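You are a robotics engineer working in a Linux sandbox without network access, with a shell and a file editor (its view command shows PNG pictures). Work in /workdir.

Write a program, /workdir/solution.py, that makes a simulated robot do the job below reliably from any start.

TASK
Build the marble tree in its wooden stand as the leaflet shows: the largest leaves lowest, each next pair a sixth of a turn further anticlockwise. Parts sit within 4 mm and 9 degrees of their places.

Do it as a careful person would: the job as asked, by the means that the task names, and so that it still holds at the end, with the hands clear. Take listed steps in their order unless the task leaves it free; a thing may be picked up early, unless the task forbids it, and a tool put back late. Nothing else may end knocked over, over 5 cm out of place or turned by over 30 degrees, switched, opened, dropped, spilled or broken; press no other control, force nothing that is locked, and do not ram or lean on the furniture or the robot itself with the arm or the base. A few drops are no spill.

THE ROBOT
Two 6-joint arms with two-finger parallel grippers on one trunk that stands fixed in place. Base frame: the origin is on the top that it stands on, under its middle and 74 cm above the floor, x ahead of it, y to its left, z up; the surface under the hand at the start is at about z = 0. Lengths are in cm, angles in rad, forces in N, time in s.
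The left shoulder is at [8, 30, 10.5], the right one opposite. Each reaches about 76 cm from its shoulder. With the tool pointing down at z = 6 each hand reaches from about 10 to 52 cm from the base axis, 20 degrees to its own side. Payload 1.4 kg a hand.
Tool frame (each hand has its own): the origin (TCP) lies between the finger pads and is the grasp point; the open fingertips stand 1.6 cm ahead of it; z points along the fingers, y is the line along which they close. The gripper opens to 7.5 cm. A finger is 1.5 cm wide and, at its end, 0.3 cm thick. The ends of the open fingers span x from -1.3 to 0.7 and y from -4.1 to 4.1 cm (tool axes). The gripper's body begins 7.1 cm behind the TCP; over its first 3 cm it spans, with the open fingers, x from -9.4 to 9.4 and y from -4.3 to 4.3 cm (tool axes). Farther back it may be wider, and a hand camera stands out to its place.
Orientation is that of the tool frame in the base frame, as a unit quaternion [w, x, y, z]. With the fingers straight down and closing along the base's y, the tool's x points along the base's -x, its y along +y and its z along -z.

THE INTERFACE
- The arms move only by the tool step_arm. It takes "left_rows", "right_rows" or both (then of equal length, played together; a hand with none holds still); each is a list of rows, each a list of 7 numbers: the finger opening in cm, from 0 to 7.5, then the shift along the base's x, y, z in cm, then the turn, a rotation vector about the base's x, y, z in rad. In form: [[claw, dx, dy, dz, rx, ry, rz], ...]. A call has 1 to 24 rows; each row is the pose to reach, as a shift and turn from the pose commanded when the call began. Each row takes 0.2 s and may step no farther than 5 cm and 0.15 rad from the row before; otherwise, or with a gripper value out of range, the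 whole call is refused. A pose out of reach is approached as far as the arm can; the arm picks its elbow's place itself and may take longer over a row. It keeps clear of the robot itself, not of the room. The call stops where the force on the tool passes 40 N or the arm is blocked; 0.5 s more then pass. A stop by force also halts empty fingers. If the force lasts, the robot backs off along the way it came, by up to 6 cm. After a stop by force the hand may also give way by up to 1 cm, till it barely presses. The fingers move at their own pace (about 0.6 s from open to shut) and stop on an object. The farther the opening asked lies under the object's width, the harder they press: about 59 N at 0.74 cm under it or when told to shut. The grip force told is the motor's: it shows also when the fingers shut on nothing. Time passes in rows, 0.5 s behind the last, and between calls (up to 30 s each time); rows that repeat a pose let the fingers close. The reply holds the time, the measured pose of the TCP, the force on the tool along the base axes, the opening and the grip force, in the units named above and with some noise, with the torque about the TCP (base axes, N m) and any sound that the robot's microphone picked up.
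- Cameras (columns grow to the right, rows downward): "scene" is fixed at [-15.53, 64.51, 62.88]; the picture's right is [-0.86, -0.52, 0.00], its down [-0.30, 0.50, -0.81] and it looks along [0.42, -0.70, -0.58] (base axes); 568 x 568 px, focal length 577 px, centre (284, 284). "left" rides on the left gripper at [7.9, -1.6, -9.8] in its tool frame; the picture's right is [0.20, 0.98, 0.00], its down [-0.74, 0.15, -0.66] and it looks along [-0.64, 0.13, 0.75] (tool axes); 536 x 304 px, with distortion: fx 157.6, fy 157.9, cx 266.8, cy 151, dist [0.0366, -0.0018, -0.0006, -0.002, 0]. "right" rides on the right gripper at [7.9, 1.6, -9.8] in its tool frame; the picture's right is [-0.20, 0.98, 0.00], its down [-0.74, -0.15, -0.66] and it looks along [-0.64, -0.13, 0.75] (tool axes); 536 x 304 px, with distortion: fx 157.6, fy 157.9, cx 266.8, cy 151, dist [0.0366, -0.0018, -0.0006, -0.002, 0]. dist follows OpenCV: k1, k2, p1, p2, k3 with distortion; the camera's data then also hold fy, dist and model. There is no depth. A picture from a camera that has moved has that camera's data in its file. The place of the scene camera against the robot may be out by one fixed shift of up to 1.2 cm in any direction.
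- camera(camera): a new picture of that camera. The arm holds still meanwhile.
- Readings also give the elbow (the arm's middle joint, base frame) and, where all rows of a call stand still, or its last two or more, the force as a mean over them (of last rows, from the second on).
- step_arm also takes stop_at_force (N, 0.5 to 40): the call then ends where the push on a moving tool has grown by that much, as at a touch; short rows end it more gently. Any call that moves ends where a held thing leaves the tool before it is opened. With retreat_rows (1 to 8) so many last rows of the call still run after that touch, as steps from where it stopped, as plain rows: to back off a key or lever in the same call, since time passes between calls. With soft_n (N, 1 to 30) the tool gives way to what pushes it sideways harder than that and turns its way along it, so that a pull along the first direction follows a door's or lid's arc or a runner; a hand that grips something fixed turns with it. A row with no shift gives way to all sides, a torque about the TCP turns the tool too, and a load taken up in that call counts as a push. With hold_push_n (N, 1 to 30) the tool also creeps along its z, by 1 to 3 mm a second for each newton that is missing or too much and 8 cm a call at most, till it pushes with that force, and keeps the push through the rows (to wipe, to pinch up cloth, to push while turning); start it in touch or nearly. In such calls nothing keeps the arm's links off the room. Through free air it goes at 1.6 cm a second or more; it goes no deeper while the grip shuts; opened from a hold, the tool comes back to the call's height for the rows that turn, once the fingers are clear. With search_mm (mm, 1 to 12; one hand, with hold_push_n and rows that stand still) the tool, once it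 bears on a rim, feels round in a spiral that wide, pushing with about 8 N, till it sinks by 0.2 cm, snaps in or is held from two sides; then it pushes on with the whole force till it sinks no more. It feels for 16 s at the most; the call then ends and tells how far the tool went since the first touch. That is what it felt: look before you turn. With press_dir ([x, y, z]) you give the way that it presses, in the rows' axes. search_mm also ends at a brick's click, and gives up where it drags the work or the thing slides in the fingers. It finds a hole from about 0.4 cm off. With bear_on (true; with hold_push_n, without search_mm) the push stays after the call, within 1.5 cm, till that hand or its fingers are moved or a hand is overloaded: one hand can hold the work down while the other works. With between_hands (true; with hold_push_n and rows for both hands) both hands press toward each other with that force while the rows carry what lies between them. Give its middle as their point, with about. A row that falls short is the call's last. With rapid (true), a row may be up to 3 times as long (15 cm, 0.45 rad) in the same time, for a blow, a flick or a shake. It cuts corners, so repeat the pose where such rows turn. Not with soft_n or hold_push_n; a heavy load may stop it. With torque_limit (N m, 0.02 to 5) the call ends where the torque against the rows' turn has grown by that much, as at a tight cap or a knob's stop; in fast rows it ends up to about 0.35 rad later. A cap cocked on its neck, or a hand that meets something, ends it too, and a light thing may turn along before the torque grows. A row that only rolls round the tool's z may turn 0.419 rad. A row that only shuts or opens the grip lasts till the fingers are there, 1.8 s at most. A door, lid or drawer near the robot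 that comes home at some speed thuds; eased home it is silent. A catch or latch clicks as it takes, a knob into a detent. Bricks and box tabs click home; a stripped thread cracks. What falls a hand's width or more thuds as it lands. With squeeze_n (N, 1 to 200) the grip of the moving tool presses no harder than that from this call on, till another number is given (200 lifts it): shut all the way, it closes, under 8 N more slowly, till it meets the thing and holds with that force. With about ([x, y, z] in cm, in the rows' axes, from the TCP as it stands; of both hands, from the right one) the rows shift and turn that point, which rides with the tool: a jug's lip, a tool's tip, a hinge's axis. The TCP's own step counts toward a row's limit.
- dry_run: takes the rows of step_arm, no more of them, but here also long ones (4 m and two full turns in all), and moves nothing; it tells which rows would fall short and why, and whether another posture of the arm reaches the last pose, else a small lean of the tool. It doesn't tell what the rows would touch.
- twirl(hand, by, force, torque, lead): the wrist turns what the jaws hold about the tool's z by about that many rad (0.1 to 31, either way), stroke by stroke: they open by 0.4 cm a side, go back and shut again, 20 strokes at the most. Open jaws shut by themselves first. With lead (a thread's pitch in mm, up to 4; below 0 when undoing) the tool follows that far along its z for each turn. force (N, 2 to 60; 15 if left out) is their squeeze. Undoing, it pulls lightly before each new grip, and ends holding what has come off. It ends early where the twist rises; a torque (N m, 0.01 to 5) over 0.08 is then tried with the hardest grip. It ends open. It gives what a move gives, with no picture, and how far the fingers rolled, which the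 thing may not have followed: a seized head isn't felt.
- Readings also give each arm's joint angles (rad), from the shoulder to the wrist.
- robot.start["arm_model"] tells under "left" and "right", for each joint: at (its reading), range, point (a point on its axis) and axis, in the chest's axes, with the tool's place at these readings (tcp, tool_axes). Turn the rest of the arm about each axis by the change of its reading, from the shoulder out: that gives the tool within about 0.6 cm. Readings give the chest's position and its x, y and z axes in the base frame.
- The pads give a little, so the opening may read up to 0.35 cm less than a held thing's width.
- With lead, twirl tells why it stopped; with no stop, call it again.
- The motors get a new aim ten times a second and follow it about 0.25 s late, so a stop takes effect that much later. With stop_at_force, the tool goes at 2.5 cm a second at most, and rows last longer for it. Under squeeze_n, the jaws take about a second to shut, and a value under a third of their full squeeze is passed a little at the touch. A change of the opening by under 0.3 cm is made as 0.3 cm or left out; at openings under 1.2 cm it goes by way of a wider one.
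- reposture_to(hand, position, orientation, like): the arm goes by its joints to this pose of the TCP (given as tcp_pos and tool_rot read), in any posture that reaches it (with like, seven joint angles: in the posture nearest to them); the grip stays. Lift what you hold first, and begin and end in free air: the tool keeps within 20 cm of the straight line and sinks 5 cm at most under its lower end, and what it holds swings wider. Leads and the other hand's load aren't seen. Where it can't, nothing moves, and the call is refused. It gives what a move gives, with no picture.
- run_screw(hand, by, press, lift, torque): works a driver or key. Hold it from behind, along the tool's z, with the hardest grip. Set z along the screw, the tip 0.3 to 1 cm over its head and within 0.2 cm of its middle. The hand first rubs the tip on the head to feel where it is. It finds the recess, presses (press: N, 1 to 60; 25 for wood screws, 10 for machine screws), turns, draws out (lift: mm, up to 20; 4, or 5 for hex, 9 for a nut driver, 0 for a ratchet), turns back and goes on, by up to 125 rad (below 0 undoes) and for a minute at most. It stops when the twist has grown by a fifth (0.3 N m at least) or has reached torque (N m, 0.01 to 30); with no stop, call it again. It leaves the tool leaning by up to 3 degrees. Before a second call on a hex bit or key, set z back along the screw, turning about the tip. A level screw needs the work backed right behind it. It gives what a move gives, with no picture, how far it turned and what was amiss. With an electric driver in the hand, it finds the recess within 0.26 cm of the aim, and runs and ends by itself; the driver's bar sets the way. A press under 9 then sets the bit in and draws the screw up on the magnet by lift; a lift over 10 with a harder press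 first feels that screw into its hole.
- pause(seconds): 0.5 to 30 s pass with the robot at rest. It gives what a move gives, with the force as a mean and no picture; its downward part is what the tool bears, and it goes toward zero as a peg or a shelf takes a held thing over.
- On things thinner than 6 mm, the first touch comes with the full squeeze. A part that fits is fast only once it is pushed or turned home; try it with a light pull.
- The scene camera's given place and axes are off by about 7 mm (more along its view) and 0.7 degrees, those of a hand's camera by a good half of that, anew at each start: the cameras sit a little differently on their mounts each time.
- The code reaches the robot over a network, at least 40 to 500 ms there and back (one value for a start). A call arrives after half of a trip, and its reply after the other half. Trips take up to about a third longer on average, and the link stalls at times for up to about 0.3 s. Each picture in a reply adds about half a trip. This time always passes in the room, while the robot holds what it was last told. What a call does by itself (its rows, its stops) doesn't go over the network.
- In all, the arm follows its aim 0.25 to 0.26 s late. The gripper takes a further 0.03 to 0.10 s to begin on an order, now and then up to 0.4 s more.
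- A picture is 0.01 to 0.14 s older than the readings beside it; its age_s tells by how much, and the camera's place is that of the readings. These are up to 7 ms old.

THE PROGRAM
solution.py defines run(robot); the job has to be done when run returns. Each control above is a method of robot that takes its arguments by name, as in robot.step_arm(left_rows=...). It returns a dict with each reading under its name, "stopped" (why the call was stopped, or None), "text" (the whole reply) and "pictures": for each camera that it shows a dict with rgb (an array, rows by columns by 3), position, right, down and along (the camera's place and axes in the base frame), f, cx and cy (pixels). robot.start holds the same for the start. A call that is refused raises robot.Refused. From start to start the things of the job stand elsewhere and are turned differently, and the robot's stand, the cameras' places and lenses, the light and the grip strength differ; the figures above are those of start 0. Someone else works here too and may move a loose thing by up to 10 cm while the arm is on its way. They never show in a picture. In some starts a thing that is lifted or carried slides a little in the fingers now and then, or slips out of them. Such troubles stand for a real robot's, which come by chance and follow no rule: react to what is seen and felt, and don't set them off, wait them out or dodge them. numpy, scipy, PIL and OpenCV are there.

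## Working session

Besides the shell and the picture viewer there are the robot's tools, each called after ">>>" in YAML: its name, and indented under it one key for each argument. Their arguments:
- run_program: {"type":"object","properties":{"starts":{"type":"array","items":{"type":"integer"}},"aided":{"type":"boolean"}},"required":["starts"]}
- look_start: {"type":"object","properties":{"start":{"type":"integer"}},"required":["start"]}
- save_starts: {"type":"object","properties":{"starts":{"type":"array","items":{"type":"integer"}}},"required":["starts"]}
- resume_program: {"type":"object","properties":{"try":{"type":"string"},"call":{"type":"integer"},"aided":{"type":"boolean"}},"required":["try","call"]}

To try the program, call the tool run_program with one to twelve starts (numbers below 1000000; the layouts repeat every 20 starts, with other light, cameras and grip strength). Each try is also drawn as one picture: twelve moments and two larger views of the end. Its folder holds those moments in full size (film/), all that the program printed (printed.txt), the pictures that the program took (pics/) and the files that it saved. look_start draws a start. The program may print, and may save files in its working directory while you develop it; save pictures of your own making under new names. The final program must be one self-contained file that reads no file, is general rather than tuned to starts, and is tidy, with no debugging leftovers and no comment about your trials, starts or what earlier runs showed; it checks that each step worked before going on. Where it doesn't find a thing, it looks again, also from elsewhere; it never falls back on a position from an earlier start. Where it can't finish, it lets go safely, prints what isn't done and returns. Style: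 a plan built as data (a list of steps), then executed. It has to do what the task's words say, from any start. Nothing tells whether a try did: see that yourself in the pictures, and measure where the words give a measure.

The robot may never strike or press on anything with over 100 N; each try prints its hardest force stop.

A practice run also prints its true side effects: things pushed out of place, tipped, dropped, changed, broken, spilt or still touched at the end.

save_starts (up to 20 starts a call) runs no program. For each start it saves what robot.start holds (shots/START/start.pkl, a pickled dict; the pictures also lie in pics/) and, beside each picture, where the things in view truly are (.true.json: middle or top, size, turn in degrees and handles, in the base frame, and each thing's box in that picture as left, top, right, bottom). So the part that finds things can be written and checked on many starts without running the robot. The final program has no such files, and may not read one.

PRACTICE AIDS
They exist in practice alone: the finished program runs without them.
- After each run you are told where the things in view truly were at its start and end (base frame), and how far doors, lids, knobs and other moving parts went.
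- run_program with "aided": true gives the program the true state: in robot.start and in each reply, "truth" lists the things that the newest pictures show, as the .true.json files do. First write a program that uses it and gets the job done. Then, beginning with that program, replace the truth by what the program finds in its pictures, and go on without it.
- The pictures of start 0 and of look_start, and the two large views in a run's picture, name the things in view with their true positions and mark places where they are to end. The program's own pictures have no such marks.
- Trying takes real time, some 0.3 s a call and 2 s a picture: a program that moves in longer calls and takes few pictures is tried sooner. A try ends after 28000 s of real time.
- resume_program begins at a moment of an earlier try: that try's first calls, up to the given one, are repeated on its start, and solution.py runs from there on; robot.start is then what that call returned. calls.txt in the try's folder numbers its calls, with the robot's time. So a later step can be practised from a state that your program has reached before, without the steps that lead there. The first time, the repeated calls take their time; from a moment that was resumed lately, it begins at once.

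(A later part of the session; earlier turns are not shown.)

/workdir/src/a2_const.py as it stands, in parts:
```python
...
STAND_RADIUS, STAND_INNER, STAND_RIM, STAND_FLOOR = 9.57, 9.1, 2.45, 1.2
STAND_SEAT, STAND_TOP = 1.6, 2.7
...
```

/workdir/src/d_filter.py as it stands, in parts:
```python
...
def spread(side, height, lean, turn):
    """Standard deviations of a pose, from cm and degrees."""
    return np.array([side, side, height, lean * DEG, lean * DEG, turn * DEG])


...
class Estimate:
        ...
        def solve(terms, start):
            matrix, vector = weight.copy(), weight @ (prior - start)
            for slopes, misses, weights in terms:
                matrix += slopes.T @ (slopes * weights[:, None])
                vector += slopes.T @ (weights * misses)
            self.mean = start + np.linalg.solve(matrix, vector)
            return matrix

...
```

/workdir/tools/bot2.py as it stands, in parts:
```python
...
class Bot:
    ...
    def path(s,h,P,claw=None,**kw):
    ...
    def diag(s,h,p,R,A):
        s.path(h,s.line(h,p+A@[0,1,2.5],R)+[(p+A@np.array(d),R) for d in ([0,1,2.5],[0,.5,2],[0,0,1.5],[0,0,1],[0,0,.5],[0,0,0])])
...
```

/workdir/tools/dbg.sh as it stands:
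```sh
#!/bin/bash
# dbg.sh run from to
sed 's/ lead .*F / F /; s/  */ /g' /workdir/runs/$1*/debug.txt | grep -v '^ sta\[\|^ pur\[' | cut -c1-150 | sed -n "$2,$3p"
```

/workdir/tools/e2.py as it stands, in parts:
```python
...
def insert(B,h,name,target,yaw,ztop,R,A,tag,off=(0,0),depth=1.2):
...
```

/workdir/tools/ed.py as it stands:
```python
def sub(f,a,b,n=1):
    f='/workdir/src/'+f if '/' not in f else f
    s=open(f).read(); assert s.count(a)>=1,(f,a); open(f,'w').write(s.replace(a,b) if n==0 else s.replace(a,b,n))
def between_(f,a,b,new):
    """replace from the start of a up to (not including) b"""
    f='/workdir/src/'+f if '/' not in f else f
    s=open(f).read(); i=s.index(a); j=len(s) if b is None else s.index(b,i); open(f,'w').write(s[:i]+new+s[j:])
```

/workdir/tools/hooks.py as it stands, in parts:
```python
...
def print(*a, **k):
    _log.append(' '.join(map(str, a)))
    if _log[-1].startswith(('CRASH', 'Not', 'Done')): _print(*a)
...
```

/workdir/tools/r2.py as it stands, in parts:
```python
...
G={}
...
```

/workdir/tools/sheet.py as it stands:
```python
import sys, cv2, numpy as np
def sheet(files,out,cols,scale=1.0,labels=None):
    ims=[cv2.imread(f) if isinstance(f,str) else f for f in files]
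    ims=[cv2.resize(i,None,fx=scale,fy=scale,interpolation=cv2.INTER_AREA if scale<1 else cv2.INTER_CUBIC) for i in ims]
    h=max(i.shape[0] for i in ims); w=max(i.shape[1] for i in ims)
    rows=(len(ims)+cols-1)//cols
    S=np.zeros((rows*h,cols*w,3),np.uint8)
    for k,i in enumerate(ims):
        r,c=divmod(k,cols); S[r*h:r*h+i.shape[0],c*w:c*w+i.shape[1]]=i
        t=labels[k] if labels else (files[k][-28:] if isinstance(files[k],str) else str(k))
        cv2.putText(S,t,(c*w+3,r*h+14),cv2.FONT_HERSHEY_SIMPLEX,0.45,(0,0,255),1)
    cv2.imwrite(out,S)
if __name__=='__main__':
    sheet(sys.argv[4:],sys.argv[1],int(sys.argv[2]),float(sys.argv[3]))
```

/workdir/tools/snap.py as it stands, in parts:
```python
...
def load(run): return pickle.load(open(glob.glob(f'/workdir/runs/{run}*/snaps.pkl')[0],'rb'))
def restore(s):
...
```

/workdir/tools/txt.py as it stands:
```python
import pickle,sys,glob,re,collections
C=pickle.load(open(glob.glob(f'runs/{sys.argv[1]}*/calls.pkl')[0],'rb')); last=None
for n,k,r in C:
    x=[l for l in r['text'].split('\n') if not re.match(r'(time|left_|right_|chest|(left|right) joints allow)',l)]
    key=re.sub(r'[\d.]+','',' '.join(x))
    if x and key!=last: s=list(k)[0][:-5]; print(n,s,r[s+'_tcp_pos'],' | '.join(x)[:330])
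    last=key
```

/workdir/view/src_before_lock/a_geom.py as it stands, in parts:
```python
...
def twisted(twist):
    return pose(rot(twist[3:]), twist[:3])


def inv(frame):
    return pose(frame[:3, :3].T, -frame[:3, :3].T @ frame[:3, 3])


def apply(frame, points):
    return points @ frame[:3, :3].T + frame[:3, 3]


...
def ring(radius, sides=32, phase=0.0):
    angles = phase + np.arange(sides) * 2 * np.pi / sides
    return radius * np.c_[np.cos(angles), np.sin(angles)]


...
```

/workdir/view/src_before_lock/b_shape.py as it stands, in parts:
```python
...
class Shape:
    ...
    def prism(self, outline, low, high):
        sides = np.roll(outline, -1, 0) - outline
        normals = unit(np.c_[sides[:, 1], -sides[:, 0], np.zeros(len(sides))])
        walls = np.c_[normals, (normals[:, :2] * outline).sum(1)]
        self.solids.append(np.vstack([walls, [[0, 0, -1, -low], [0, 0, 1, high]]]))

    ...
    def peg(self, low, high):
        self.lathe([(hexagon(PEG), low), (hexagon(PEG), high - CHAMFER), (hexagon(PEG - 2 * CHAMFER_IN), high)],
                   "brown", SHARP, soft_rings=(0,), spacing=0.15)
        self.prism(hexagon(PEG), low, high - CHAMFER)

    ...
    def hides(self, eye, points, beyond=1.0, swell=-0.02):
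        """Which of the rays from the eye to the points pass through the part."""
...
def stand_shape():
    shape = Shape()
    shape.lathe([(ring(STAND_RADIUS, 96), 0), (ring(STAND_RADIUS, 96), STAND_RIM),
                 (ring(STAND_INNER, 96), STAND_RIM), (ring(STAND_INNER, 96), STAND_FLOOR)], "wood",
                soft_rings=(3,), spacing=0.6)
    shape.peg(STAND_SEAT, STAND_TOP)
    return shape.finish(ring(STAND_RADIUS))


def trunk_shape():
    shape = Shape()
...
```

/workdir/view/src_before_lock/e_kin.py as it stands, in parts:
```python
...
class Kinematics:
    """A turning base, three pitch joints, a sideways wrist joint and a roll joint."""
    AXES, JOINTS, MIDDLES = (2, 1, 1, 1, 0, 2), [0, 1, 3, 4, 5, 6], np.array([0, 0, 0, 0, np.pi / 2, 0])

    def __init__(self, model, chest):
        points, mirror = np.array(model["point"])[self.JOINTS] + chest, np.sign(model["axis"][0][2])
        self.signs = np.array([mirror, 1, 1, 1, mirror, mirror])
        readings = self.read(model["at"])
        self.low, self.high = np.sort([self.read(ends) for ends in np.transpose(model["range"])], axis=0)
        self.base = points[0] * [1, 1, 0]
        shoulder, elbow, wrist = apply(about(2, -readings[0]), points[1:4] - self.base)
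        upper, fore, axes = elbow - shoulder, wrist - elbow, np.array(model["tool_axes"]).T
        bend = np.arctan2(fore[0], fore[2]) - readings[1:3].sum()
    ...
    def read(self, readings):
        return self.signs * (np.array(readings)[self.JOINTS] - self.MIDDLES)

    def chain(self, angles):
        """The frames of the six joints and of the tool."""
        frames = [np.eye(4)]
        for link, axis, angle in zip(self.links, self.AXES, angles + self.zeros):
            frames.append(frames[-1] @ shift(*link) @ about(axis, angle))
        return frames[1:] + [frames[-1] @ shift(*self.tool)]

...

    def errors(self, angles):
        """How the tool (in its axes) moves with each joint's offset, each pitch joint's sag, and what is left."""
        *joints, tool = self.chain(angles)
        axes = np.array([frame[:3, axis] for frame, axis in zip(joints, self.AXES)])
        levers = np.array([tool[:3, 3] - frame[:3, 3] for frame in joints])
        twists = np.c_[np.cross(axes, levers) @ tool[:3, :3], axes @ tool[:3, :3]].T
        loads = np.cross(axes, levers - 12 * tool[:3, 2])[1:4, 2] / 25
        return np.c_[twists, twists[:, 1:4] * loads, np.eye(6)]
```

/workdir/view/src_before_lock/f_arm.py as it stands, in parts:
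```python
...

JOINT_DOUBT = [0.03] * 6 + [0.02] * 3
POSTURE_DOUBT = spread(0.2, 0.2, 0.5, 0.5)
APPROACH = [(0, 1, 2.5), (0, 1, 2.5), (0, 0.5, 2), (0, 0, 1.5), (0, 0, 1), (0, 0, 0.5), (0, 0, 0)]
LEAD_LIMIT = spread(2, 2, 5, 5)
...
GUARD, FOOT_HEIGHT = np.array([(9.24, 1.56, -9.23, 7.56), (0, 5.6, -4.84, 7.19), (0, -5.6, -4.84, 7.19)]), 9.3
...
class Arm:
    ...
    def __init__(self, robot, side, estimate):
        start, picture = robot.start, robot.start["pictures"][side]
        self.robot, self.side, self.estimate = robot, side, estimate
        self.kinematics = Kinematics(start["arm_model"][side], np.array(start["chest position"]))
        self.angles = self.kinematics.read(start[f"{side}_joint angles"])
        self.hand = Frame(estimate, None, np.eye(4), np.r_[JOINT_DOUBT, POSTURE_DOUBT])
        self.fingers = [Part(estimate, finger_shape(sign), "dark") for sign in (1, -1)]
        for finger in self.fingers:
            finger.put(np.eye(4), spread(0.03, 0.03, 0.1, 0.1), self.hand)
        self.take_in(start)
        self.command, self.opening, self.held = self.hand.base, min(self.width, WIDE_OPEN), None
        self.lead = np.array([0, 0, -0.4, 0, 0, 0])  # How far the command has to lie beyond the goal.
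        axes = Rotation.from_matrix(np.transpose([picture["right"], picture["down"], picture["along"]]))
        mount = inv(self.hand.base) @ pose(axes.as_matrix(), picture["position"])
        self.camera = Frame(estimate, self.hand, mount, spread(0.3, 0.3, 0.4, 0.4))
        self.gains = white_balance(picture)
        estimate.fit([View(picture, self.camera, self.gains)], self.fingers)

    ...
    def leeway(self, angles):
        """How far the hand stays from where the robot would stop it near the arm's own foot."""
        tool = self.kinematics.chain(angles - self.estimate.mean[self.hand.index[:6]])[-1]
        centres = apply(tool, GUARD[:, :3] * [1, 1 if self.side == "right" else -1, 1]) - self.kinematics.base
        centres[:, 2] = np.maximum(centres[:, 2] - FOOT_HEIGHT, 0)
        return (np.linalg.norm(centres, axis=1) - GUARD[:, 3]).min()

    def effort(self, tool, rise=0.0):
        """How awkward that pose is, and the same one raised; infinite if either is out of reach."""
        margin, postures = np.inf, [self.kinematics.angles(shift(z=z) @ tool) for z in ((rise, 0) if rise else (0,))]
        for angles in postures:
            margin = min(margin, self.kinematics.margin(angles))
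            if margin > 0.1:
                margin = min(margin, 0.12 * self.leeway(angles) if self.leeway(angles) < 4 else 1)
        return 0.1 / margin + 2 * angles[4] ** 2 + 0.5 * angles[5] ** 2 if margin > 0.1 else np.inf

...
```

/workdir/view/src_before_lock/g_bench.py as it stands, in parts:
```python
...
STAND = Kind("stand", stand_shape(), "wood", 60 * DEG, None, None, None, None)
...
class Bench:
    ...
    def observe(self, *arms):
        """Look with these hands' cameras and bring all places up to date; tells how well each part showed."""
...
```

```bash
cd /workdir && python3 tools/txt.py 019_start0 | tail -20 | cut -c1-400; wc -l runs/019_start0/debug.txt; grep -n "==\|Trouble\|DRY\|STOP\|Trying\|move" runs/019_start0/debug.txt | cut -c1-260; cat tools/r2.py
```

```text
91 right [22.95, -40.87, 8.83] stopped in row 5 (right hand): the held thing left the tool; the commanded pose is now the measured one
168 right [28.38, -7.63, 14.04] right hand out of reach, approached as far as the arm can: row 1 (row 1: the arm would meet the other arm; short by 0.5 cm and 0.017 rad)
175 runs/019_start0/debug.txt
1:== find_parts None call0 t=None real=0
6:== study_stand None call7 t=12.6 real=17
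13:== add trunk piece call13 t=22.3 real=29
14:  move right cost 0.73 at [ 24.76 -27.63   0.4 ] tilt 25 heading -30
17:  move right cost 0.93 at [ 24.38 -27.44   0.37] tilt 25 heading -30
35:== add purple leaf pair call38 t=71.6 real=102
36:  move left cost 0.57 at [27.99 16.02  0.32] tilt 25 heading -135
39:  move left cost 0.57 at [28.18 16.    0.35] tilt 25 heading -135
79:== add trunk piece call82 t=158.5 real=243
80:  move right cost 0.89 at [ 24.11 -39.97   0.4 ] tilt 25 heading 30
83:  move right cost 0.81 at [ 23.65 -40.15   0.39] tilt 25 heading 30
89:   STOP 91 time: 181.3
101:Trouble: the part has slipped out of the fingers.
102:  move right cost 0.88 at [ 23.65 -33.91   0.42] tilt 25 heading 30
105:  move right cost 0.89 at [ 23.63 -33.91   0.43] tilt 25 heading 30
132:== add blue leaf pair call123 t=240.5 real=370
133:  move left cost 1.80 at [21.99 26.82  0.43] tilt 25 heading 180
136:  move left cost 1.80 at [22.02 26.8   0.41] tilt 25 heading 180
155:== add trunk piece call149 t=293.6 real=454
156:  move left cost 0.51 at [22.86 17.04  0.4 ] tilt 25 heading -30
159:Trouble: the trunk piece is not where it was seen.
160:  move right cost 0.84 at [ 23.22 -40.11   0.4 ] tilt 25 heading 30
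163:  move right cost 0.85 at [ 23.07 -40.14   0.4 ] tilt 25 heading 30
172:Trouble: the arm fell short.
173:Trouble: the arm fell short.
174:Trouble: the arm fell short.
from dev import *
import p1
from scipy.optimize import minimize
C=pickle.load(open('view/cams.pkl','rb')); B=Bench(p1.Fake(0)); K={a.side:a.kinematics for a in B.arms}
def adj(T): R,p=T[:3,:3],T[:3,3]; return np.block([[R,np.cross(p,R.T).T],[np.zeros((3,3)),R]])
G={}
for c in C:
    e=inv(c['told'])@c['cam']; c['e']=np.r_[e[:3,3],rotvec(e[:3,:3])]; c['A']=adj(inv(c['told'])@c['read']); G.setdefault((c['run'],c['side']),[]).append(c)
def basis(c):
    k=K[c['side']]; *J,tool=k.chain(c['angles']); ax=np.array([f[:3,a] for f,a in zip(J,k.AXES)]); lev=np.array([tool[:3,3]-f[:3,3] for f in J])
    tw=np.c_[np.cross(ax,lev)@tool[:3,:3],ax@tool[:3,:3]].T
    com=apply(tool,np.array([-3,0,-10.])); load=np.array([np.cross(a,com-f[:3,3])[2] for a,f in zip(ax,J)]); sc=np.array([1,25,25,10,5,2])
    return c['A']@np.c_[tw,(tw*load/sc)[:,1:],(tw*np.tanh(load/sc*4))[:,1:],tw*(c['angles']-[0,0,1.5,1.2,0,0]),np.r_[tool[:3,:3].T,np.zeros((3,3))],(np.r_[tool[:3,:3].T@np.cross(np.eye(3),tool[:3,3]-k.base).T,tool[:3,:3].T])[:,:2]],c['A']@tw
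for c in C: c['B'],c['tw']=basis(c)
names=['off']*3+['offw']*3+['sag']*3+['sagw']*2+['play']*3+['playw']*2+['scale']*6+['base']*2+['basez']+['tilt']*2; U=list(dict.fromkeys(names))+['camt','camr','pt','pr','pj']
def nll(x,show=False):
    s=dict(zip(U,np.exp(x))); t=0
    for key,g in G.items():
        M=np.vstack([np.c_[c['B'],np.eye(6)] for c in g]); P=np.array([s[n] for n in names]+[s['camt']]*3+[s['camr']]*3)**2; S=M*P@M.T
        an=np.array([c['angles'] for c in g]); kk=np.exp(-(cdist(an,an)/.6)**1.5); A=np.vstack([c['A'] for c in g]); W=np.vstack([c['tw'] for c in g])
        S+=np.kron(kk,np.ones((6,6)))*(A*np.repeat([s['pt'],s['pr']],3)**2@A.T+s['pj']**2*W@W.T)
        for i,c in enumerate(g): S[6*i:6*i+6,6*i:6*i+6]+=2*c['cov']
        e=np.concatenate([c['e'] for c in g]); L=np.linalg.cholesky(S); z=np.linalg.solve(L,e); t+=.5*z@z+np.log(np.diag(L)).sum()
        if show: m=P*(M.T@np.linalg.solve(S,e)); print(key,len(g),'off',(m[:6]*1e3).round(),'sag',(m[6:11]*1e3).round(),'base',m[22:25],'tilt',(m[25:27]*1e3).round(),'cam',m[27:30],(m[30:]*1e3).round())
    return t
x0=np.log([.01,.04,.005,.01,.004,.002,.002,.5,.5,.01,.3,.005,.05,.001,.002]); r=minimize(nll,x0,method='L-BFGS-B',bounds=[(-8,1)]*15,options=dict(maxiter=30))
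print(nll(x0),r.fun,dict(zip(U,np.exp(r.x).round(4).tolist()))); nll(r.x,True)
```

```bash
cd /workdir && cat tools/sim.py; cat tools/snap.py; cat tools/s4.py
```

```text
# kinematic stand-in with oracle vision: tests flow and planning only.  sim.py [layouts]
from dev import *
import p1,traceback
class Sim:
    Refused=RuntimeError
    def __init__(s,k):
        s.start=pickle.load(open(f'shots/{k}/start.pkl','rb')); s.things=[]; s.n=0; s.rows=0; s.worst=(9,); s.hook=None
        for t in p1.truth(k):
            kd=kind_of(t['name']); K={'trunk':TRUNK,'stand':STAND,'bud':BUD}.get(kd) or LEAF[kd]
            if not any(q['kind'] is K and np.hypot(*(q['pose'][:2,3]-t['centre'][:2]))<1 for q in s.things):
                s.things.append(dict(kind=K,pose=upright([*t['centre'][:2],t['foot_top_z'][0]],t['yaw']*DEG),arm=None))
        s.cmd={h:toolpose(s.start,h) for h in ('left','right')}; s.w={h:7.5 for h in s.cmd}
        s.kin={h:Kinematics(s.start['arm_model'][h],np.array(s.start['chest position'])) for h in s.cmd}
        s.tool={h:s.cmd[h].copy() for h in s.cmd}
    def reply(s,text=''):
        r=dict(stopped=None,text=text,time=s.rows*.2+s.n*.7)
        for h,t in s.tool.items():
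            K=s.kin[h]; j=np.zeros(7); j[K.JOINTS]=K.angles(t)*K.signs+K.MIDDLES
            r.update({h+'_joint angles':j,h+'_tool_rot':np.roll(Rotation.from_matrix(t[:3,:3]).as_quat(),1),h+'_tcp_pos':t[:3,3],h+'_grip_width':s.w[h],h+'_force':[0,0,0]})
        return r
    def dry_run(s,**k): return dict(text='every row is in reach')
    def step_arm(s,**k):
        s.n+=1; (key,rows),=[x for x in k.items() if x[0].endswith('rows')]; h=key[:-5]; c=s.cmd[h]; text=''; last=np.zeros(7); assert 1<=len(rows)<=24
        for r in np.array(rows):
            assert np.linalg.norm(r[1:4]-last[1:4])<=5 and apart(twisted(r[1:]),twisted(last[1:]))[1]<=.15 and 0<=r[0]<=7.5; last=r; s.rows+=1
            p=pose(rot(r[4:])@c[:3,:3],c[:3,3]+r[1:4]); a=s.kin[h].angles(shift(z=.4)@p)
            if a is None or min((a-s.kin[h].low).min(),(s.kin[h].high-a).min())<0: text='out of reach'; continue
            s.cmd[h]=p; s.tool[h]=t=shift(z=.4)@p; held=[q for q in s.things if q['arm']==h]
            for q in held: q['pose']=t@q['rel']
            if r[0]==0 and not held:
                s.w[h]=0
                for q in s.things[::-1]:
                    l=apply(inv(t)@q['pose'],q['kind'].shape.points); l=l[(l[:,2]<1.6)&(l[:,2]>-1)&(l[:,0]<.7)&(l[:,0]>-1.5)&(abs(l[:,1])<2)]
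                    if len(l)>5 and q['kind'] is not STAND and not s.w[h]: q.update(arm=h,rel=inv(t)@q['pose']); s.w[h]=np.ptp(l[:,1])-.1 if lean_of(q['pose'])>.5 else q['kind'].width-.1
            elif r[0]>0:
                s.w[h]=r[0]
                for q in held:
                    q['arm']=None
                    if lean_of(q['pose'])>.2 and lean_of(q['pose'])<.8: q['pose']=upright([*q['pose'][:2,3],0],0)
        if s.hook: s.hook(s,h)
        return s.reply(text)
def oracle(self,*arms):
    S=self.arms[0].robot; out={p:Sighting(0,0) for p in self.parts}; self.views=[]
    def seen(P):
        for a in arms:
            l=apply(inv(a.camera.pose()),P[:3,3])
            if l[2]>0 and abs(l[0])<1.5*l[2] and abs(l[1])<.9*l[2] and np.linalg.norm(l)<42: return True
    used=[]
    for p in sorted(self.parts,key=lambda p:not p.found):
        c=[i for i,q in enumerate(S.things) if q['kind'] is p.kind and i not in used]
        i=min(c,key=lambda i:apart(S.things[i]['pose'],p.pose())[0],default=None)
        if p.found:
            if i is not None and apart(S.things[i]['pose'],p.pose())[0]<1.5:
                used.append(i)
                if seen(p.pose()): out[p]=Sighting(100,100)
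            elif seen(p.pose()):
                out[p]=Sighting(0,100)
                if p in self.loose(): p.found=False
        else:
            c=[i for i in c if seen(S.things[i]['pose'])]
            if c: used.append(c[0]); p.put(S.things[c[0]]['pose'],spread(.1,.1,1,1)); p.found=p.in_the_way=True; out[p]=Sighting(100,100)
    return out
Bench.observe=oracle; Bench.find_turn=lambda s,p,e=0:0; Estimate.fit=lambda *a,**k:{}
def go(k,hook=None,steps=None):
    S=Sim(k); S.hook=hook; t=time.time(); log=[]
    globals()['print']=_p
    import dev; dev.print=lambda *a:log.append(f'[{S.n}]'+' '.join(map(str,a)))
    try: dev.run(S)
    except Exception: log.append(traceback.format_exc()[-900:])
    _p(k,f'calls {S.n} rows {S.rows} cpu {time.time()-t:.0f}',' '.join(log)[:1100],flush=True); return S
_p=print
if __name__=='__main__':
    for k in list(map(int,sys.argv[1:])) or range(20): go(k)
from dev import *
class Fake:
    def __init__(s,k): s.start=pickle.load(open(f'shots/{k%20}/start.pkl','rb')); s.pics={}
    def camera(s,camera): return {'pictures':{camera:s.pics[camera]}}
_B={}
def frames(b): return [f for a in b.arms for f in (a.hand,a.camera,*a.fingers)]+b.parts
def load(run): return pickle.load(open(glob.glob(f'/workdir/runs/{run}*/snaps.pkl')[0],'rb'))
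def restore(s):
    if 'b' not in _B: _B['r']=Fake(0); _B['b']=Bench(_B['r'])
    b=_B['b']; F=frames(b); b.estimate.restore(s['est'])
    for f,(p,base,basis,found,way) in zip(F,s['frames']):
        f.parent=None if p is None else F[p]; f.base=base.copy(); f.basis=basis.copy(); f.found=found; f.in_the_way=way
    b.tree=[b.parts[i] for i in s['tree']]
    for a,(ang,w,held,g) in zip(b.arms,s['arms']): a.angles,a.width,a.gains=ang,w,g; a.held=None if held is None else b.parts[held]
    _B['r'].pics={c:p for c,p,_ in s['pics']}
    return b,[b.arms[c=='right'] for c,_,_ in s['pics']],[t for _,_,T in s['pics'] for t in T]
def outs(b,v): return [Outline(v,p,b.scenery()) for p in b.scenery() if v.may_show(p)]
if __name__=='__main__':
    # snap.py run zoom(0=full) looks...
    S=load(sys.argv[1]); z=float(sys.argv[2]); ims=[]
    for i in map(int,sys.argv[3:]):
        b,arms,T=restore(S[i]); s=b.observe(*arms)
        print(i,' '.join(f'{p.kind.name[:3] if p.kind else "f"}{v.confirmed:.0f}/{v.expected:.0f}' for p,v in s.items() if v.expected>0))
        held=[a.held for a in b.arms if a.held]
        for v in b.views:
            if z==0: ims.append(draw(v,outs(b,v),z=1.2))
            else:
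                c=v.project((held[0] if held else b.tree[-1]).pose()[:3,3]) if len(arms)==2 else (268,80)
                ims.append(draw(v,outs(b,v),c,(320/z,200/z),z))
    sheet(ims,'view/a.png',2)
from snap import *
# s4.py zoom run:look ...   crops round the peg
z=float(sys.argv[1]); ims=[]
for a in sys.argv[2:]:
    r,i=a.split(':'); S=load(r); b,arms,T=restore(S[int(i)]); s=b.observe(*arms)
    print(a,' '.join(f'{p.kind.name[:3] if p.kind else "f"}{v.confirmed:.0f}/{v.expected:.0f}' for p,v in s.items() if v.expected>0))
    held=[a.held for a in b.arms if a.held]
    for v in b.views:
        c=v.project((held[0].pose()[:3,3] if held else apply(b.tree[-1].pose(),2*UP)))
        ims.append(draw(v,outs(b,v),c,(320/z,170/z),z))
sheet(ims,'view/a.png',2)
```

```bash
cd /workdir && tools/dbg.sh 019_start0 79 175; tail -12 runs/019_start0/calls.txt | cut -c1-200
```

```text
 settle call86 miss [ 0. -0.08 -0.17] [-0.29 -0.16 0.07] F [0.1, 0.1, 1.1] w 3.0
 look#19 call87 r sta0.22 pur0.85 bud0.62 tru0.66 tru0.53 tru0.50 tru0.58 tru0.62 tru0.78
 ABS [ 0.18 -0.37 -0.06 0.8 0.3 0. ]
 settle call88 miss [-0.09 -0.04 0.01] [-0.22 -0.45 0.01] F [0.3, -0.7, 0.3] w 3.0
 grasp call89 miss [-0.02 -0.05 -0.07] [-0.2 -0.46 0.19] F [-0.2, -0.2, 0.6] w 3.0
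 STOP 91 time: 181.3
left_tcp_pos: [25.87, 34.68, 17.87]
left_tool_rot: [0.095, -0.124, 0.988, -0.006]
left_force: [2.1, -0.1, 0.8]
left_wrist_torque: [0.01, -0.06, 0.01]
left_grip_width: 4.16
left_gripper_force: 0.0
left_joint angles: [-0.26, -0.236, 0.0, 1.801, 1.389, 1.534, -0.007]
left_elbow: [2.0, 28.9, 36.2]
right_tcp_pos: [22.95, -40.87, 8.83]
right_tool_rot: [0.222, -0.206, 0.953, 0.009]
right_forc
Trouble: the part has slipped out of the fingers.
 move right cost 0.88 at [ 23.65 -33.91 0.42] tilt 25 heading 30
 look#20 call93 r sta0.34 pur0.88 bud0.70 tru0.63 tru0.76 tru0.69 tru0.42 tru0.66 tru0.74
 ABS [ 0.14 -0.3 -0.03 -3.37 0.05 0. ]
 move right cost 0.89 at [ 23.63 -33.91 0.43] tilt 25 heading 30
 settle call94 miss [ 0.08 0.03 -0. ] [-0.11 -0.2 0.03] F [0.7, 0.6, 0.7] w 3.0
 look#21 call95 r sta0.16 pur0.87 bud0.42 tru0.82 tru0.60 tru?0.19 tru0.71 tru0.55 tru0.60
 ABS [ 0.11 -0.31 -0.03 -2.41 0.19 0. ]
 settle call96 miss [ 0.02 -0.06 -0.03] [-0.33 -0.29 -0.17] F [-0.4, 0.3, 0.9] w 3.0
 grasp call97 miss [-0.04 -0.02 -0.02] [-0.2 -0.35 0. ] F [-0.7, -0.4, -0.1] w 3.0
 settle call103 miss [-0.11 0.1 0.21] [-0.19 -0.36 -0.18] F [-0.5, 0.3, -0.2] w 1.11
 look#22 call105 lr sta0.71 pur0.81 yel0.46 ora0.49 tru0.85 tru0.58 tru0.49 tru0.58
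 REL [-0.01 -0.05 0.12 0.45] lean [3.29 1. ] host [0.48 0.18 0. ]
 settle call106 miss [-0.01 0.12 -0.09] [-0.24 -0.52 -0.13] F [0.6, 0.0, -0.5] w 1.11
 settle call107 miss [ 0.05 -0.04 0. ] [-0.45 -0.61 -0.27] F [0.0, 1.0, -0.5] w 1.11
 settle call108 miss [-0.1 -0.05 -0.09] [-0.29 -0.3 -0.13] F [-0.4, 0.3, 1.4] w 1.11
 settle call109 miss [-0. 0.15 0.01] [-0.24 -0.53 -0.13] F [-0.3, 0.2, 0.9] w 1.11
 settle call110 miss [-0. -0.22 0.03] [-0.29 -0.52 -0.24] F [0.0, 0.2, 0.1] w 1.11
 look#23 call112 lr sta0.57 pur0.64 yel?0.26 ora0.54 tru0.80 tru0.57 tru?0.44 tru0.32
 REL [ 0.07 -0.09 0.11 0.06] lean [0.72 3. ] host [0.47 0.17 0. ]
 line_up call112 miss [ 0.01 -0.27 0.06] [-0.32 -0.74 -0.06] F [0.0, 0.2, 0.1] w 1.11
 settle call113 miss [0.02 0.06 0.07] [-0.33 -0.61 -0.11] F [-0.2, 0.5, 0.0] w 1.11
 settle call114 miss [-0.07 0.1 -0.01] [-0.41 -0.37 -0.11] F [-0.3, -0.4, -0.3] w 1.11
 settle call115 miss [ 0.03 0.01 -0.01] [-0.42 -0.49 -0.12] F [-0.3, 0.3, 0.6] w 1.11
 look#24 call117 lr sta0.54 pur0.61 ora0.57 tru0.65 tru0.56 tru0.25 yel0.51
 REL [ 0.02 -0.08 0.13 0.03] lean [0.62 3. ] host [0.47 0.18 0. ]
 line_up call117 miss [ 0.04 -0.02 -0.02] [-0.38 -0.56 -0.08] F [-0.3, 0.3, 0.6] w 1.11
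 go call118 miss [0.1 0.05 0.04] [-0.18 -0.89 -0.03] F [-0.9, -0.3, 1.5] w 1.11
 go call119 miss [0.1 0.05 0.04] [-0.18 -0.89 -0.03] F [-0.6, 0.5, 2.9] w 1.11
 look#25 call123 lr sta0.59 pur0.59 yel0.42 ora0.51 tru0.85 tru0.64 tru0.51 tru?0.05
 REL [-0.01 -0. 0.18 -0.23] lean [0.5 0. ] host [0.64 0.2 0. ]
== add blue leaf pair call123 t=240.5 real=370
 move left cost 1.80 at [21.99 26.82 0.43] tilt 25 heading 180
 look#26 call126 l blu0.94 gre1.00 yel?0.35 ora0.81 red0.98 tru?0.15
 ABS [-0.18 0.4 0.01 0.86 0.05 0. ]
 move left cost 1.80 at [22.02 26.8 0.41] tilt 25 heading 180
 settle call127 miss [ 0.46 -0.02 0.07] [-0.05 -0.76 0.32] F [0.3, 0.6, 0.4] w 3.86
 look#27 call128 l blu0.94 gre0.91 ora0.45 red0.88 tru0.59
 ABS [-0.15 0.39 0. 0.83 0.04 0. ]
 settle call129 miss [ 0.18 -0.01 0.05] [ 0.01 -0.79 0.14] F [0.4, 0.5, 1.1] w 3.86
 settle call130 miss [-0.1 0.03 0.06] [ 0.02 -0.79 0.14] F [-0.1, 0.6, 0.6] w 3.86
 grasp call131 miss [-0.08 -0. -0.04] [-0.08 -0.88 0.22] F [0.0, 0.4, 0.0] w 3.86
 settle call137 miss [-0.46 0.25 -0.63] [ 0.05 0.89 -0.01] F [1.3, -1.4, 0.0] w 2.7
 look#28 call139 lr sta0.78 pur0.65 blu0.97 bud0.77 tru0.20 tru0.96 tru0.81 yel?0.34
 REL [ 0.05 0.05 0.09 -0.66] lean [1.28 1. ] host [-0.33 0.13 0. ]
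 settle call140 miss [-0.03 -0.08 0.48] [ 0.09 0.27 -0.01] F [0.5, 0.6, -0.3] w 2.7
 settle call141 miss [ 0.03 -0. -0.02] [0.18 0.21 0. ] F [1.2, -0.8, 0.6] w 2.7
 look#29 call143 lr sta0.76 pur0.73 blu0.97 bud0.74 tru0.11 tru0.91 tru0.71 yel?0.24
 REL [ 0.03 0.07 0.12 -0.28] lean [0.12 1. ] host [-0.53 0.1 0. ]
 line_up call143 miss [0.04 0.01 0.02] [-0.02 -0.02 0.05] F [1.2, -0.8, 0.6] w 2.7
 go call144 miss [-0.04 -0. 1.01] [-0.01 0.17 -0.01] F [0.1, 0.0, 1.1] w 2.7
 go call145 miss [-0.07 -0. -0.02] [0.06 0.08 0.12] F [1.2, 0.4, 0.2] w 2.7
 look#30 call149 lr sta0.84 pur0.69 blu0.96 bud0.73 tru0.37 tru0.66 tru0.63 yel?0.28
 REL [-0.02 0.01 0. 0.34] lean [1.08 0. ] host [-1.8 0.2 0. ]
== add trunk piece call149 t=293.6 real=454
 move left cost 0.51 at [22.86 17.04 0.4 ] tilt 25 heading -30
 look#31 call152 l sta0.37 pur0.49 blu0.78 gre0.93 ora0.50 red0.92 tru0.62 tru?0.00 yel0.56
Trouble: the trunk piece is not where it was seen.
 move right cost 0.84 at [ 23.22 -40.11 0.4 ] tilt 25 heading 30
 look#32 call155 r sta0.34 pur0.58 blu0.96 bud0.69 tru0.66 tru0.68 tru0.73 tru0.66 tru0.67
 ABS [-0.07 -0.43 -0.05 -0.03 0.88 0. ]
 move right cost 0.85 at [ 23.07 -40.14 0.4 ] tilt 25 heading 30
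 settle call156 miss [ 0.07 -0.09 -0.17] [-0.12 -0.52 -0.02] F [0.3, 0.2, 1.5] w 3.0
 look#33 call157 r sta0.27 pur0.68 blu0.90 bud0.69 tru0.75 tru0.91 tru0.59 tru0.82 tru0.66 tru?0.12
 ABS [-0.13 -0.43 -0.05 0.37 1.12 0. ]
 settle call158 miss [ 0.09 -0.01 -0.02] [-0.22 -0.43 -0.14] F [-0.1, 0.2, 0.7] w 3.0
 grasp call159 miss [ 0.12 -0. 0.02] [-0.25 -0.65 -0.03] F [-0.5, 0.2, 0.2] w 3.0
 settle call165 miss [-0.04 -0.01 0. ] [-0.26 -0.28 -0.24] F [0.3, -0.1, 0.4] w 1.08
 look#34 call167 lr sta0.45 pur0.61 blu0.81 gre0.90 yel0.42 ora0.43 red0.86 tru0.85 tru0.64 tru0.51 tru0.65
 REL [-0.06 -0.07 -0.02 1.04] lean [3.47 1. ] host [-1.19 0.41 0. ]
Trouble: the arm fell short.
Trouble: the arm fell short.
Trouble: the arm fell short.
Not done: Step(action=<function Builder.add at 0x7fb25b6677e0>, kind=Kind(name='trunk piece', shape=<<run_path>.Shape object at 0x7fb25f36f890>, colou
159 319.3 s step_arm
160 320.9 s step_arm
161 323.1 s step_arm
162 327.3 s step_arm
163 331.6 s step_arm
164 332.1 s dry_run
165 334.5 s step_arm
166 334.9 s camera
167 335.6 s camera
168 338.3 s step_arm
169 339.5 s step_arm
170 340.7 s step_arm
```

```bash
cd /workdir && cat tools/dev.py; cat tools/p1.py; ls runs/019_start0; cat runs/019_start0/printed.txt | head
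```

```text
import sys,pickle,json,glob,time
sys.path.insert(0,'/workdir/tools')
from sheet import sheet
for _f in sorted(glob.glob('/workdir/src/[a-z]*.py'),key=lambda f:f.replace('a_geom','a0')): exec(compile(open(_f).read(),_f,'exec'))
np.set_printoptions(precision=2,suppress=True,linewidth=200)
def told(p): return pose(Rotation.from_matrix(np.array([p['right'],p['down'],p['along']]).T).as_matrix(),p['position'])
def kind_of(n): return {'trunk piece':'trunk','tree stand':'stand','pink bud':'bud'}.get(n,n.split()[0] if 'pair' in n else None)
def shapes(): return dict(trunk=trunk_shape(),stand=stand_shape(),bud=bud_shape(),**{c:leaf_shape(c) for c in LEAVES})
CO=dict(trunk='brown',stand='brown',bud='pink',**{c:c for c in LEAVES})
def draw(v,outs,c=None,half=(268,152),z=2,reach=2):
    x0,y0=(0,0) if c is None else (int(c[0]-half[0]),int(c[1]-half[1]))
    M=np.array([[z,0,-x0*z],[0,z,-y0*z]],float)
    im=cv2.warpAffine(np.clip(v.image,0,255).astype(np.uint8)[:,:,::-1],M,(int(2*half[0]*z),int(2*half[1]*z)),flags=cv2.INTER_CUBIC)
    for o in outs:
        if o.view is not v or not len(o): continue
        off,tr=o.match(reach)
        for p,b,t,f in zip(o.pixels(),o.border,tr,off):
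            cv2.circle(im,tuple(np.round((p-[x0,y0])*z).astype(int)),1 if z>2 else 0,((255,255,0) if b else (255,255,255)) if t>.2 and abs(f)<1.2 else (0,0,255),-1)
    return im
def toolpose(r,h): return pose(Rotation.from_quat(np.roll(r[h+'_tool_rot'],-1)).as_matrix(),r[h+'_tcp_pos'])
from dev import *
class Fake:
    def __init__(s,k): s.start=pickle.load(open(f'shots/{k}/start.pkl','rb'))
def truth(k):
    T={}
    for c in ('scene','left','right'):
        for t in json.load(open(f'shots/{k}/pics/000_{c}.true.json'))['things']:
            if kind_of(t['name']): T[(t['name'],tuple(t['centre']))]=t
    return list(T.values())
def setup(k):
    B=Bench(Fake(k))
    for t in truth(k):
        kd=kind_of(t['name']); K={'trunk':TRUNK,'stand':STAND,'bud':BUD}.get(kd) or LEAF[kd]
        p=[p for p in B.parts if p.kind is K and not p.found][0]
        p.put(upright([*t['centre'][:2],t['foot_top_z'][0]],t['yaw']*DEG),spread(.1,.1,1,1)); p.found=p.in_the_way=True
    return B
if __name__=='__main__':
  for k in range(20):
    t0=time.time(); B=setup(k); row=f'{k} {B.stand.pose()[:2,3]} '
    if not B.stand.found: print(k,'no stand'); continue
    for i in range(13):
        K=BUD if i==12 else TRUNK if i%2==0 else LEAF[LEAVES[i//2]]
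        z=1.6+2.7*(i//2)+1.5*(i%2); depth=2.2 if i%2 else 1
        goals=[B.stand.pose()@upright([0,0,z],(i//2)*60*DEG+a) for a in np.arange(0,2*np.pi-.01,K.symmetry)]
        ps=[p for p in B.loose() if p.kind is K]
        ms=[m for m in (best_move(B,B.arms,p,p.pose(),goals,depth+OVER_PEG) for p in ps if p.found) if m]
        if ms:
            m=min(ms,key=lambda m:m.cost); p=m.part; g=m.goal; row+=f' {m.arm.side[0]}{m.cost:.1f}/{np.arccos(-m.grip[2,2])/DEG:.0f}'
        else:
            p=ps[0]; g=goals[0]; row+=' ---'if p.found else ' ???'
        p.put(g,spread(.1,.1,1,1)); p.found=p.in_the_way=True; B.tree.append(p)
    print(row,round(time.time()-t0,1))
calls.pkl
calls.txt
debug.txt
film
film.png
pics
printed.txt
snaps.pkl
solution.py
Not done: Step(action=<function Builder.add at 0x7fb25b6677e0>, kind=Kind(name='trunk piece', shape=<<run_path>.Shape object at 0x7fb25f36f890>, colour='brown', symmetry=1.0471975511965976, width=1.2, opening=3.0, level=1.95, headings=array([0.52, 1.57, 2.62, 3.67, 4.71, 5.76])), turn=0.0)
```

```bash
cd /workdir && cat > tools/r3.py <<'E'
exec(open('tools/r2.py').read().split("def basis")[0])
def basis(c,lx,lz,ly):
    k=K[c['side']]; *J,tool=k.chain(c['angles']); ax=np.array([f[:3,a] for f,a in zip(J,k.AXES)]); lev=np.array([tool[:3,3]-f[:3,3] for f in J])
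    tw=np.c_[np.cross(ax,lev)@tool[:3,:3],ax@tool[:3,:3]].T
    com=apply(tool,np.array([-3,0,-10.])); load=np.array([np.cross(a,com-f[:3,3])[2] for a,f in zip(ax,J)]); sc=np.array([1,25,25,10,5,2])
    sh=np.r_[tool[:3,:3].T,np.zeros((3,3))]; t2=tw.copy(); t2[:,3]+=sh@[lx,0,lz]; t2[:,4]+=sh@[0,ly,0]
    return c['A']@np.c_[t2,(tw*load/sc)[:,1:],sh,(np.r_[tool[:3,:3].T@np.cross(np.eye(3),tool[:3,3]-k.base).T,tool[:3,:3].T])[:,:2]],c['A']@tw
names=['off']*3+['offw']*3+['sag']*3+['sagw']*2+['base']*2+['basez']+['tilt']*2; U=list(dict.fromkeys(names))+['camt','camr','pt','pr']
def nll(x,show=False):
    s=dict(zip(U,np.exp(x))); t=0
    for key,g in G.items():
        M=np.vstack([np.c_[basis(c,*x[-3:]*10)[0],np.eye(6)] for c in g]); P=np.array([s[n] for n in names]+[s['camt']]*3+[s['camr']]*3)**2; S=M*P@M.T
        an=np.array([c['angles'] for c in g]); kk=np.exp(-(cdist(an,an)/.6)**1.5); A=np.vstack([c['A'] for c in g])
        S+=np.kron(kk,np.ones((6,6)))*(A*np.repeat([s['pt'],s['pr']],3)**2@A.T)
        for i,c in enumerate(g): S[6*i:6*i+6,6*i:6*i+6]+=2*c['cov']
        e=np.concatenate([c['e'] for c in g]); L=np.linalg.cholesky(S); z=np.linalg.solve(L,e); t+=.5*z@z+np.log(np.diag(L)).sum()
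        if show: m=P*(M.T@np.linalg.solve(S,e)); print(key,len(g),'off',(m[:6]*1e3).round(),'sag',(m[6:11]*1e3).round(),'base',m[11:14],'tilt',(m[14:16]*1e3).round(),'cam',m[16:19],(m[19:]*1e3).round())
    return t
x0=np.r_[np.log([.007,.04,.005,.01,.4,.3,.01,.3,.005,.05,.002]),2.7,-.5,0]; r=minimize(nll,x0,method='L-BFGS-B',options=dict(maxiter=25))
print(nll(x0),r.fun,dict(zip(U,np.exp(r.x).round(4).tolist())),r.x[-3:]*10); nll(r.x,True)
E
timeout 550 python3 tools/r3.py
```

```text
-4669.438776792141 -4694.732110627304 {'off': 0.005, 'offw': 0.0371, 'sag': 0.0039, 'sagw': 0.0106, 'base': 0.1973, 'basez': 0.0322, 'tilt': 0.0097, 'camt': 0.2933, 'camr': 0.0046, 'pt': 0.084, 'pr': 0.0022} [23.68 -6.51  7.49]
('015', 'right') 22 off [  7.   5.   2. -38.  22.  14.] sag [ -7.  -1.   0. -15.   1.] base [ 0.08  0.05 -0.  ] tilt [  1. -15.] cam [ 0.42  0.18 -0.18] [-2.  6.  4.]
('015', 'left') 18 off [ 3.  1.  1. 61. 13. 22.] sag [-6. -0. -1. -5. -1.] base [-0.02 -0.03  0.  ] tilt [  4. -14.] cam [ 0.48 -0.2  -0.05] [ 6. -1. -3.]
('019_start0', 'right') 14 off [ 4.  1.  3. 71.  3. 52.] sag [-5. -1.  1. -3.  0.] base [ 0.13 -0.52  0.  ] tilt [  3. -15.] cam [-0.18  0.33 -0.21] [ 3. -3. -1.]
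('019_start0', 'left') 15 off [ -3.  -2.   1. -19. -38.   1.] sag [-0. -2.  0. -5.  1.] base [ 0.11 -0.1  -0.01] tilt [ 5. -7.] cam [-0.01 -0.06  0.16] [ 1. -2. -1.]
('019_start4', 'right') 22 off [  0.   0.  -0. -61.   8.  -2.] sag [-1. -1. -2.  6.  1.] base [-0.   -0.05 -0.  ] tilt [-4. -3.] cam [-0.12  0.15  0.14] [-5.  2.  3.]
('019_start4', 'left') 18 off [ -8.   1.   2.  78. -54.  17.] sag [-1. -2.  0. -6.  1.] base [ 0.09  0.03 -0.01] tilt [  8. -14.] cam [ 0.07 -0.24 -0.17] [-1.  0. -0.]
('019_start8', 'right') 13 off [-2. -2.  2.  5. 20. 17.] sag [-2. -2. -1. -0.  0.] base [-0.1  -0.22  0.  ] tilt [-1. -1.] cam [-0.23  0.01 -0.83] [-1. -2. -1.]
('019_start8', 'left') 4 off [ -2.   1.   3. -12.  10.  69.] sag [-1. -2. -0.  1. -0.] base [-0.07  0.08 -0.  ] tilt [ 7. -6.] cam [-0.04 -0.26 -0.2 ] [-2. -2. -0.]
('013', 'right') 42 off [  5.   1.   1. -36.  13.  14.] sag [-3. -0. -0. -0. -0.] base [ 0.09  0.   -0.  ] tilt [ -4. -15.] cam [ 0.44  0.05 -0.1 ] [ 1.  2. -0.]
('013', 'left') 35 off [ 3.  1.  4. 53. 15. 23.] sag [ 0. -3. -0.  1.  0.] base [-0.07  0.17 -0.  ] tilt [ 5. -7.] cam [ 0.27 -0.22 -0.02] [-1. -0.  1.]
```

```bash
cd /workdir/tools && cat > /tmp/e.py <<'E'
from ed import *
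between_('e_kin.py','    def errors(self, angles):',None,'''    def errors(self, angles):
        """How the tool (in its axes) moves with each of the arm's faults; see ARM_DOUBT."""
        *joints, tool = self.chain(angles)
        axes = np.array([frame[:3, axis] for frame, axis in zip(joints, self.AXES)] + list(np.eye(3)[:2]))
        levers = tool[:3, 3] - np.array([frame[:3, 3] for frame in joints] + [self.base] * 2)
        twists = np.c_[np.cross(axes, levers) @ tool[:3, :3], axes @ tool[:3, :3]].T
        loads = np.cross(axes, levers - 12 * tool[:3, 2])[1:5, 2] / [25, 25, 10, 5]
        sags, shifts = twists[:, 1:5] * loads, np.r_[tool[:3, :3].T, np.zeros((3, 3))]
        twists[:, 3] += shifts @ self.WRIST_AMENDS
        return np.c_[twists, sags, shifts, np.eye(6)]

''')
sub('e_kin.py','''np.pi / 2, 0])
''','''np.pi / 2, 0])
    WRIST_AMENDS = np.array([24, 0, -6.5])  # The readings make up for what the wrist's offset does to the fingertips.
''')
sub('f_arm.py','''JOINT_DOUBT = [0.03] * 6 + [0.02] * 3
POSTURE_DOUBT = spread(0.2, 0.2, 0.5, 0.5)
''','''# An arm's faults: the six joints' offsets, its foot's lean, four joints' sag, and its foot's place.
ARM_DOUBT = [0.008] * 3 + [0.045] * 3 + [0.012] * 2 + [0.006] * 3 + [0.012] + [0.35, 0.4, 0.2]
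POSTURE_DOUBT = spread(0.12, 0.12, 0.25, 0.25)  # What is left, and differs from posture to posture.
''')
sub('f_arm.py','np.r_[JOINT_DOUBT, POSTURE_DOUBT]','np.r_[ARM_DOUBT, POSTURE_DOUBT]')
sub('f_arm.py','''        tool = self.kinematics.chain(angles - self.estimate.mean[self.hand.index[:6]])[-1]
        centres = apply(tool, GUARD[:, :3] * [1, 1 if self.side == "right" else -1, 1]) - self.kinematics.base
        centres[:, 2] = np.maximum(centres[:, 2] - FOOT_HEIGHT, 0)
        return (np.linalg.norm(centres, axis=1) - GUARD[:, 3]).min()
''','''        tool = self.kinematics.chain(angles)[-1]
        if np.hypot(*(tool[:3, 3] - self.kinematics.base)[:2]) > 28:
            return 10.0
        tool = tool @ inv(twisted(self.kinematics.errors(angles) @ self.estimate.mean[self.hand.index]))
        centres = apply(tool, GUARD[:, :3] * [1, 1 if self.side == "right" else -1, 1]) - self.kinematics.base
        centres[:, 2] = np.maximum(centres[:, 2] - FOOT_HEIGHT, 0)
        return (np.linalg.norm(centres, axis=1) - GUARD[:, 3]).min()
''')
sub('f_arm.py','''                margin = min(margin, 0.12 * self.leeway(angles) if self.leeway(angles) < 4 else 1)
''','''                leeway = self.leeway(angles)
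                margin = min(margin, 0.12 * leeway if leeway < 4 else 1)
''')
sub('b_shape.py','''    shape.peg(STAND_SEAT, STAND_TOP)
''','''    shape.peg(STAND_SEAT, STAND_TOP)
    inner, outer = ring(STAND_INNER + 0.2, 20), ring(STAND_RADIUS - 0.05, 20)
    for i in range(len(inner)):
        shape.prism(np.array([inner[i - 1], outer[i - 1], outer[i], inner[i]]), 0.1, STAND_RIM - 0.08)
''')
E
python3 /tmp/e.py; cd ..; python3 - <<'E'
import sys; sys.path.insert(0,'tools')
from dev import *
s=STAND.shape; t=time.time()
for _ in range(20): h=s.hides(np.array([20,0,10.]),s.points)
print(len(s.points),h.sum(),(time.time()-t)/20, len(s.solids))
E
```

```text
1092 27 0.00015113353729248046 1Traceback (most recent call last):
  File "/tmp/e.py", line 1, in <module>
    from ed import *
ModuleNotFoundError: No module named 'ed'
```

```bash
cd /workdir && cat > tools/edit.sh <<'E'
#!/bin/bash
# edit.sh  (python edit script on stdin, with sub/between_ defined)
cd /workdir/tools && { echo "from ed import *"; cat; } | python3 -
E
chmod +x tools/edit.sh; tools/edit.sh < /tmp/e.py; python3 - <<'E'
import sys; sys.path.insert(0,'tools')
from dev import *
s=STAND.shape; t=time.time()
for _ in range(20): h=s.hides(np.array([20,0,10.]),s.points)
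print(len(s.points),h.sum(),(time.time()-t)/20, len(s.solids))
E
```

```text
1092 387 0.0026298642158508303 21
```

```bash
cd /workdir && python3 - <<'E'
import sys; sys.path.insert(0,'tools')
from dev import *
from snap import *
ims=[cv2.imread(f'shots/{k}/pics/000_scene.png') for k in (0,5,14)]
ims=[cv2.resize(i,(400,400)) for i in ims]
a=np.hstack(ims)
S=load('019_start0'); row=[]
for i in (0,1):
    b,arms,T=restore(S[i]); b.observe(*arms); v=b.views[0]
    row.append(cv2.resize(np.clip(v.image,0,255).astype(np.uint8)[:,:,::-1],(600,340)))
cv2.imwrite('view/a.png',np.vstack([a,np.hstack(row)]))
E
```

```text
Traceback (most recent call last):
  File "<stdin>", line 9, in <module>
  File "/workdir/src/g_bench.py", line 85, in observe
    sightings = self.estimate.fit(views, parts)
  File "/workdir/src/d_filter.py", line 116, in fit
    found = outlines()
  File "/workdir/src/d_filter.py", line 104, in outlines
    found = [Outline(view, part, scenery) for view in views for part in parts if view.may_show(part)]
                                                                                 ~~~~~~~~~~~~~^^^^^^
  File "/workdir/src/c_view.py", line 62, in may_show
    local = apply(inv(self.camera.pose()), part.pose()[:3, 3])
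                      ~~~~~~~~~~~~~~~~^^
  File "/workdir/src/d_filter.py", line 154, in pose
    return self.local() if self.parent is None else self.parent.pose() @ self.local()
                                                    ~~~~~~~~~~~~~~~~^^
  File "/workdir/src/d_filter.py", line 154, in pose
    return self.local() if self.parent is None else self.parent.pose() @ self.local()
           ~~~~~~~~~~^^
  File "/workdir/src/d_filter.py", line 151, in local
    return self.base @ twisted(self.basis @ self.estimate.mean[self.index])
                               ~~~~~~~~~~~^~~~~~~~~~~~~~~~~~~~~~~~~~~~~~~~
ValueError: matmul: Input operand 1 has a mismatch in its core dimension 0, with gufunc signature (n?,k),(k,m?)->(n?,m?) (size 21 is different from 15)
```

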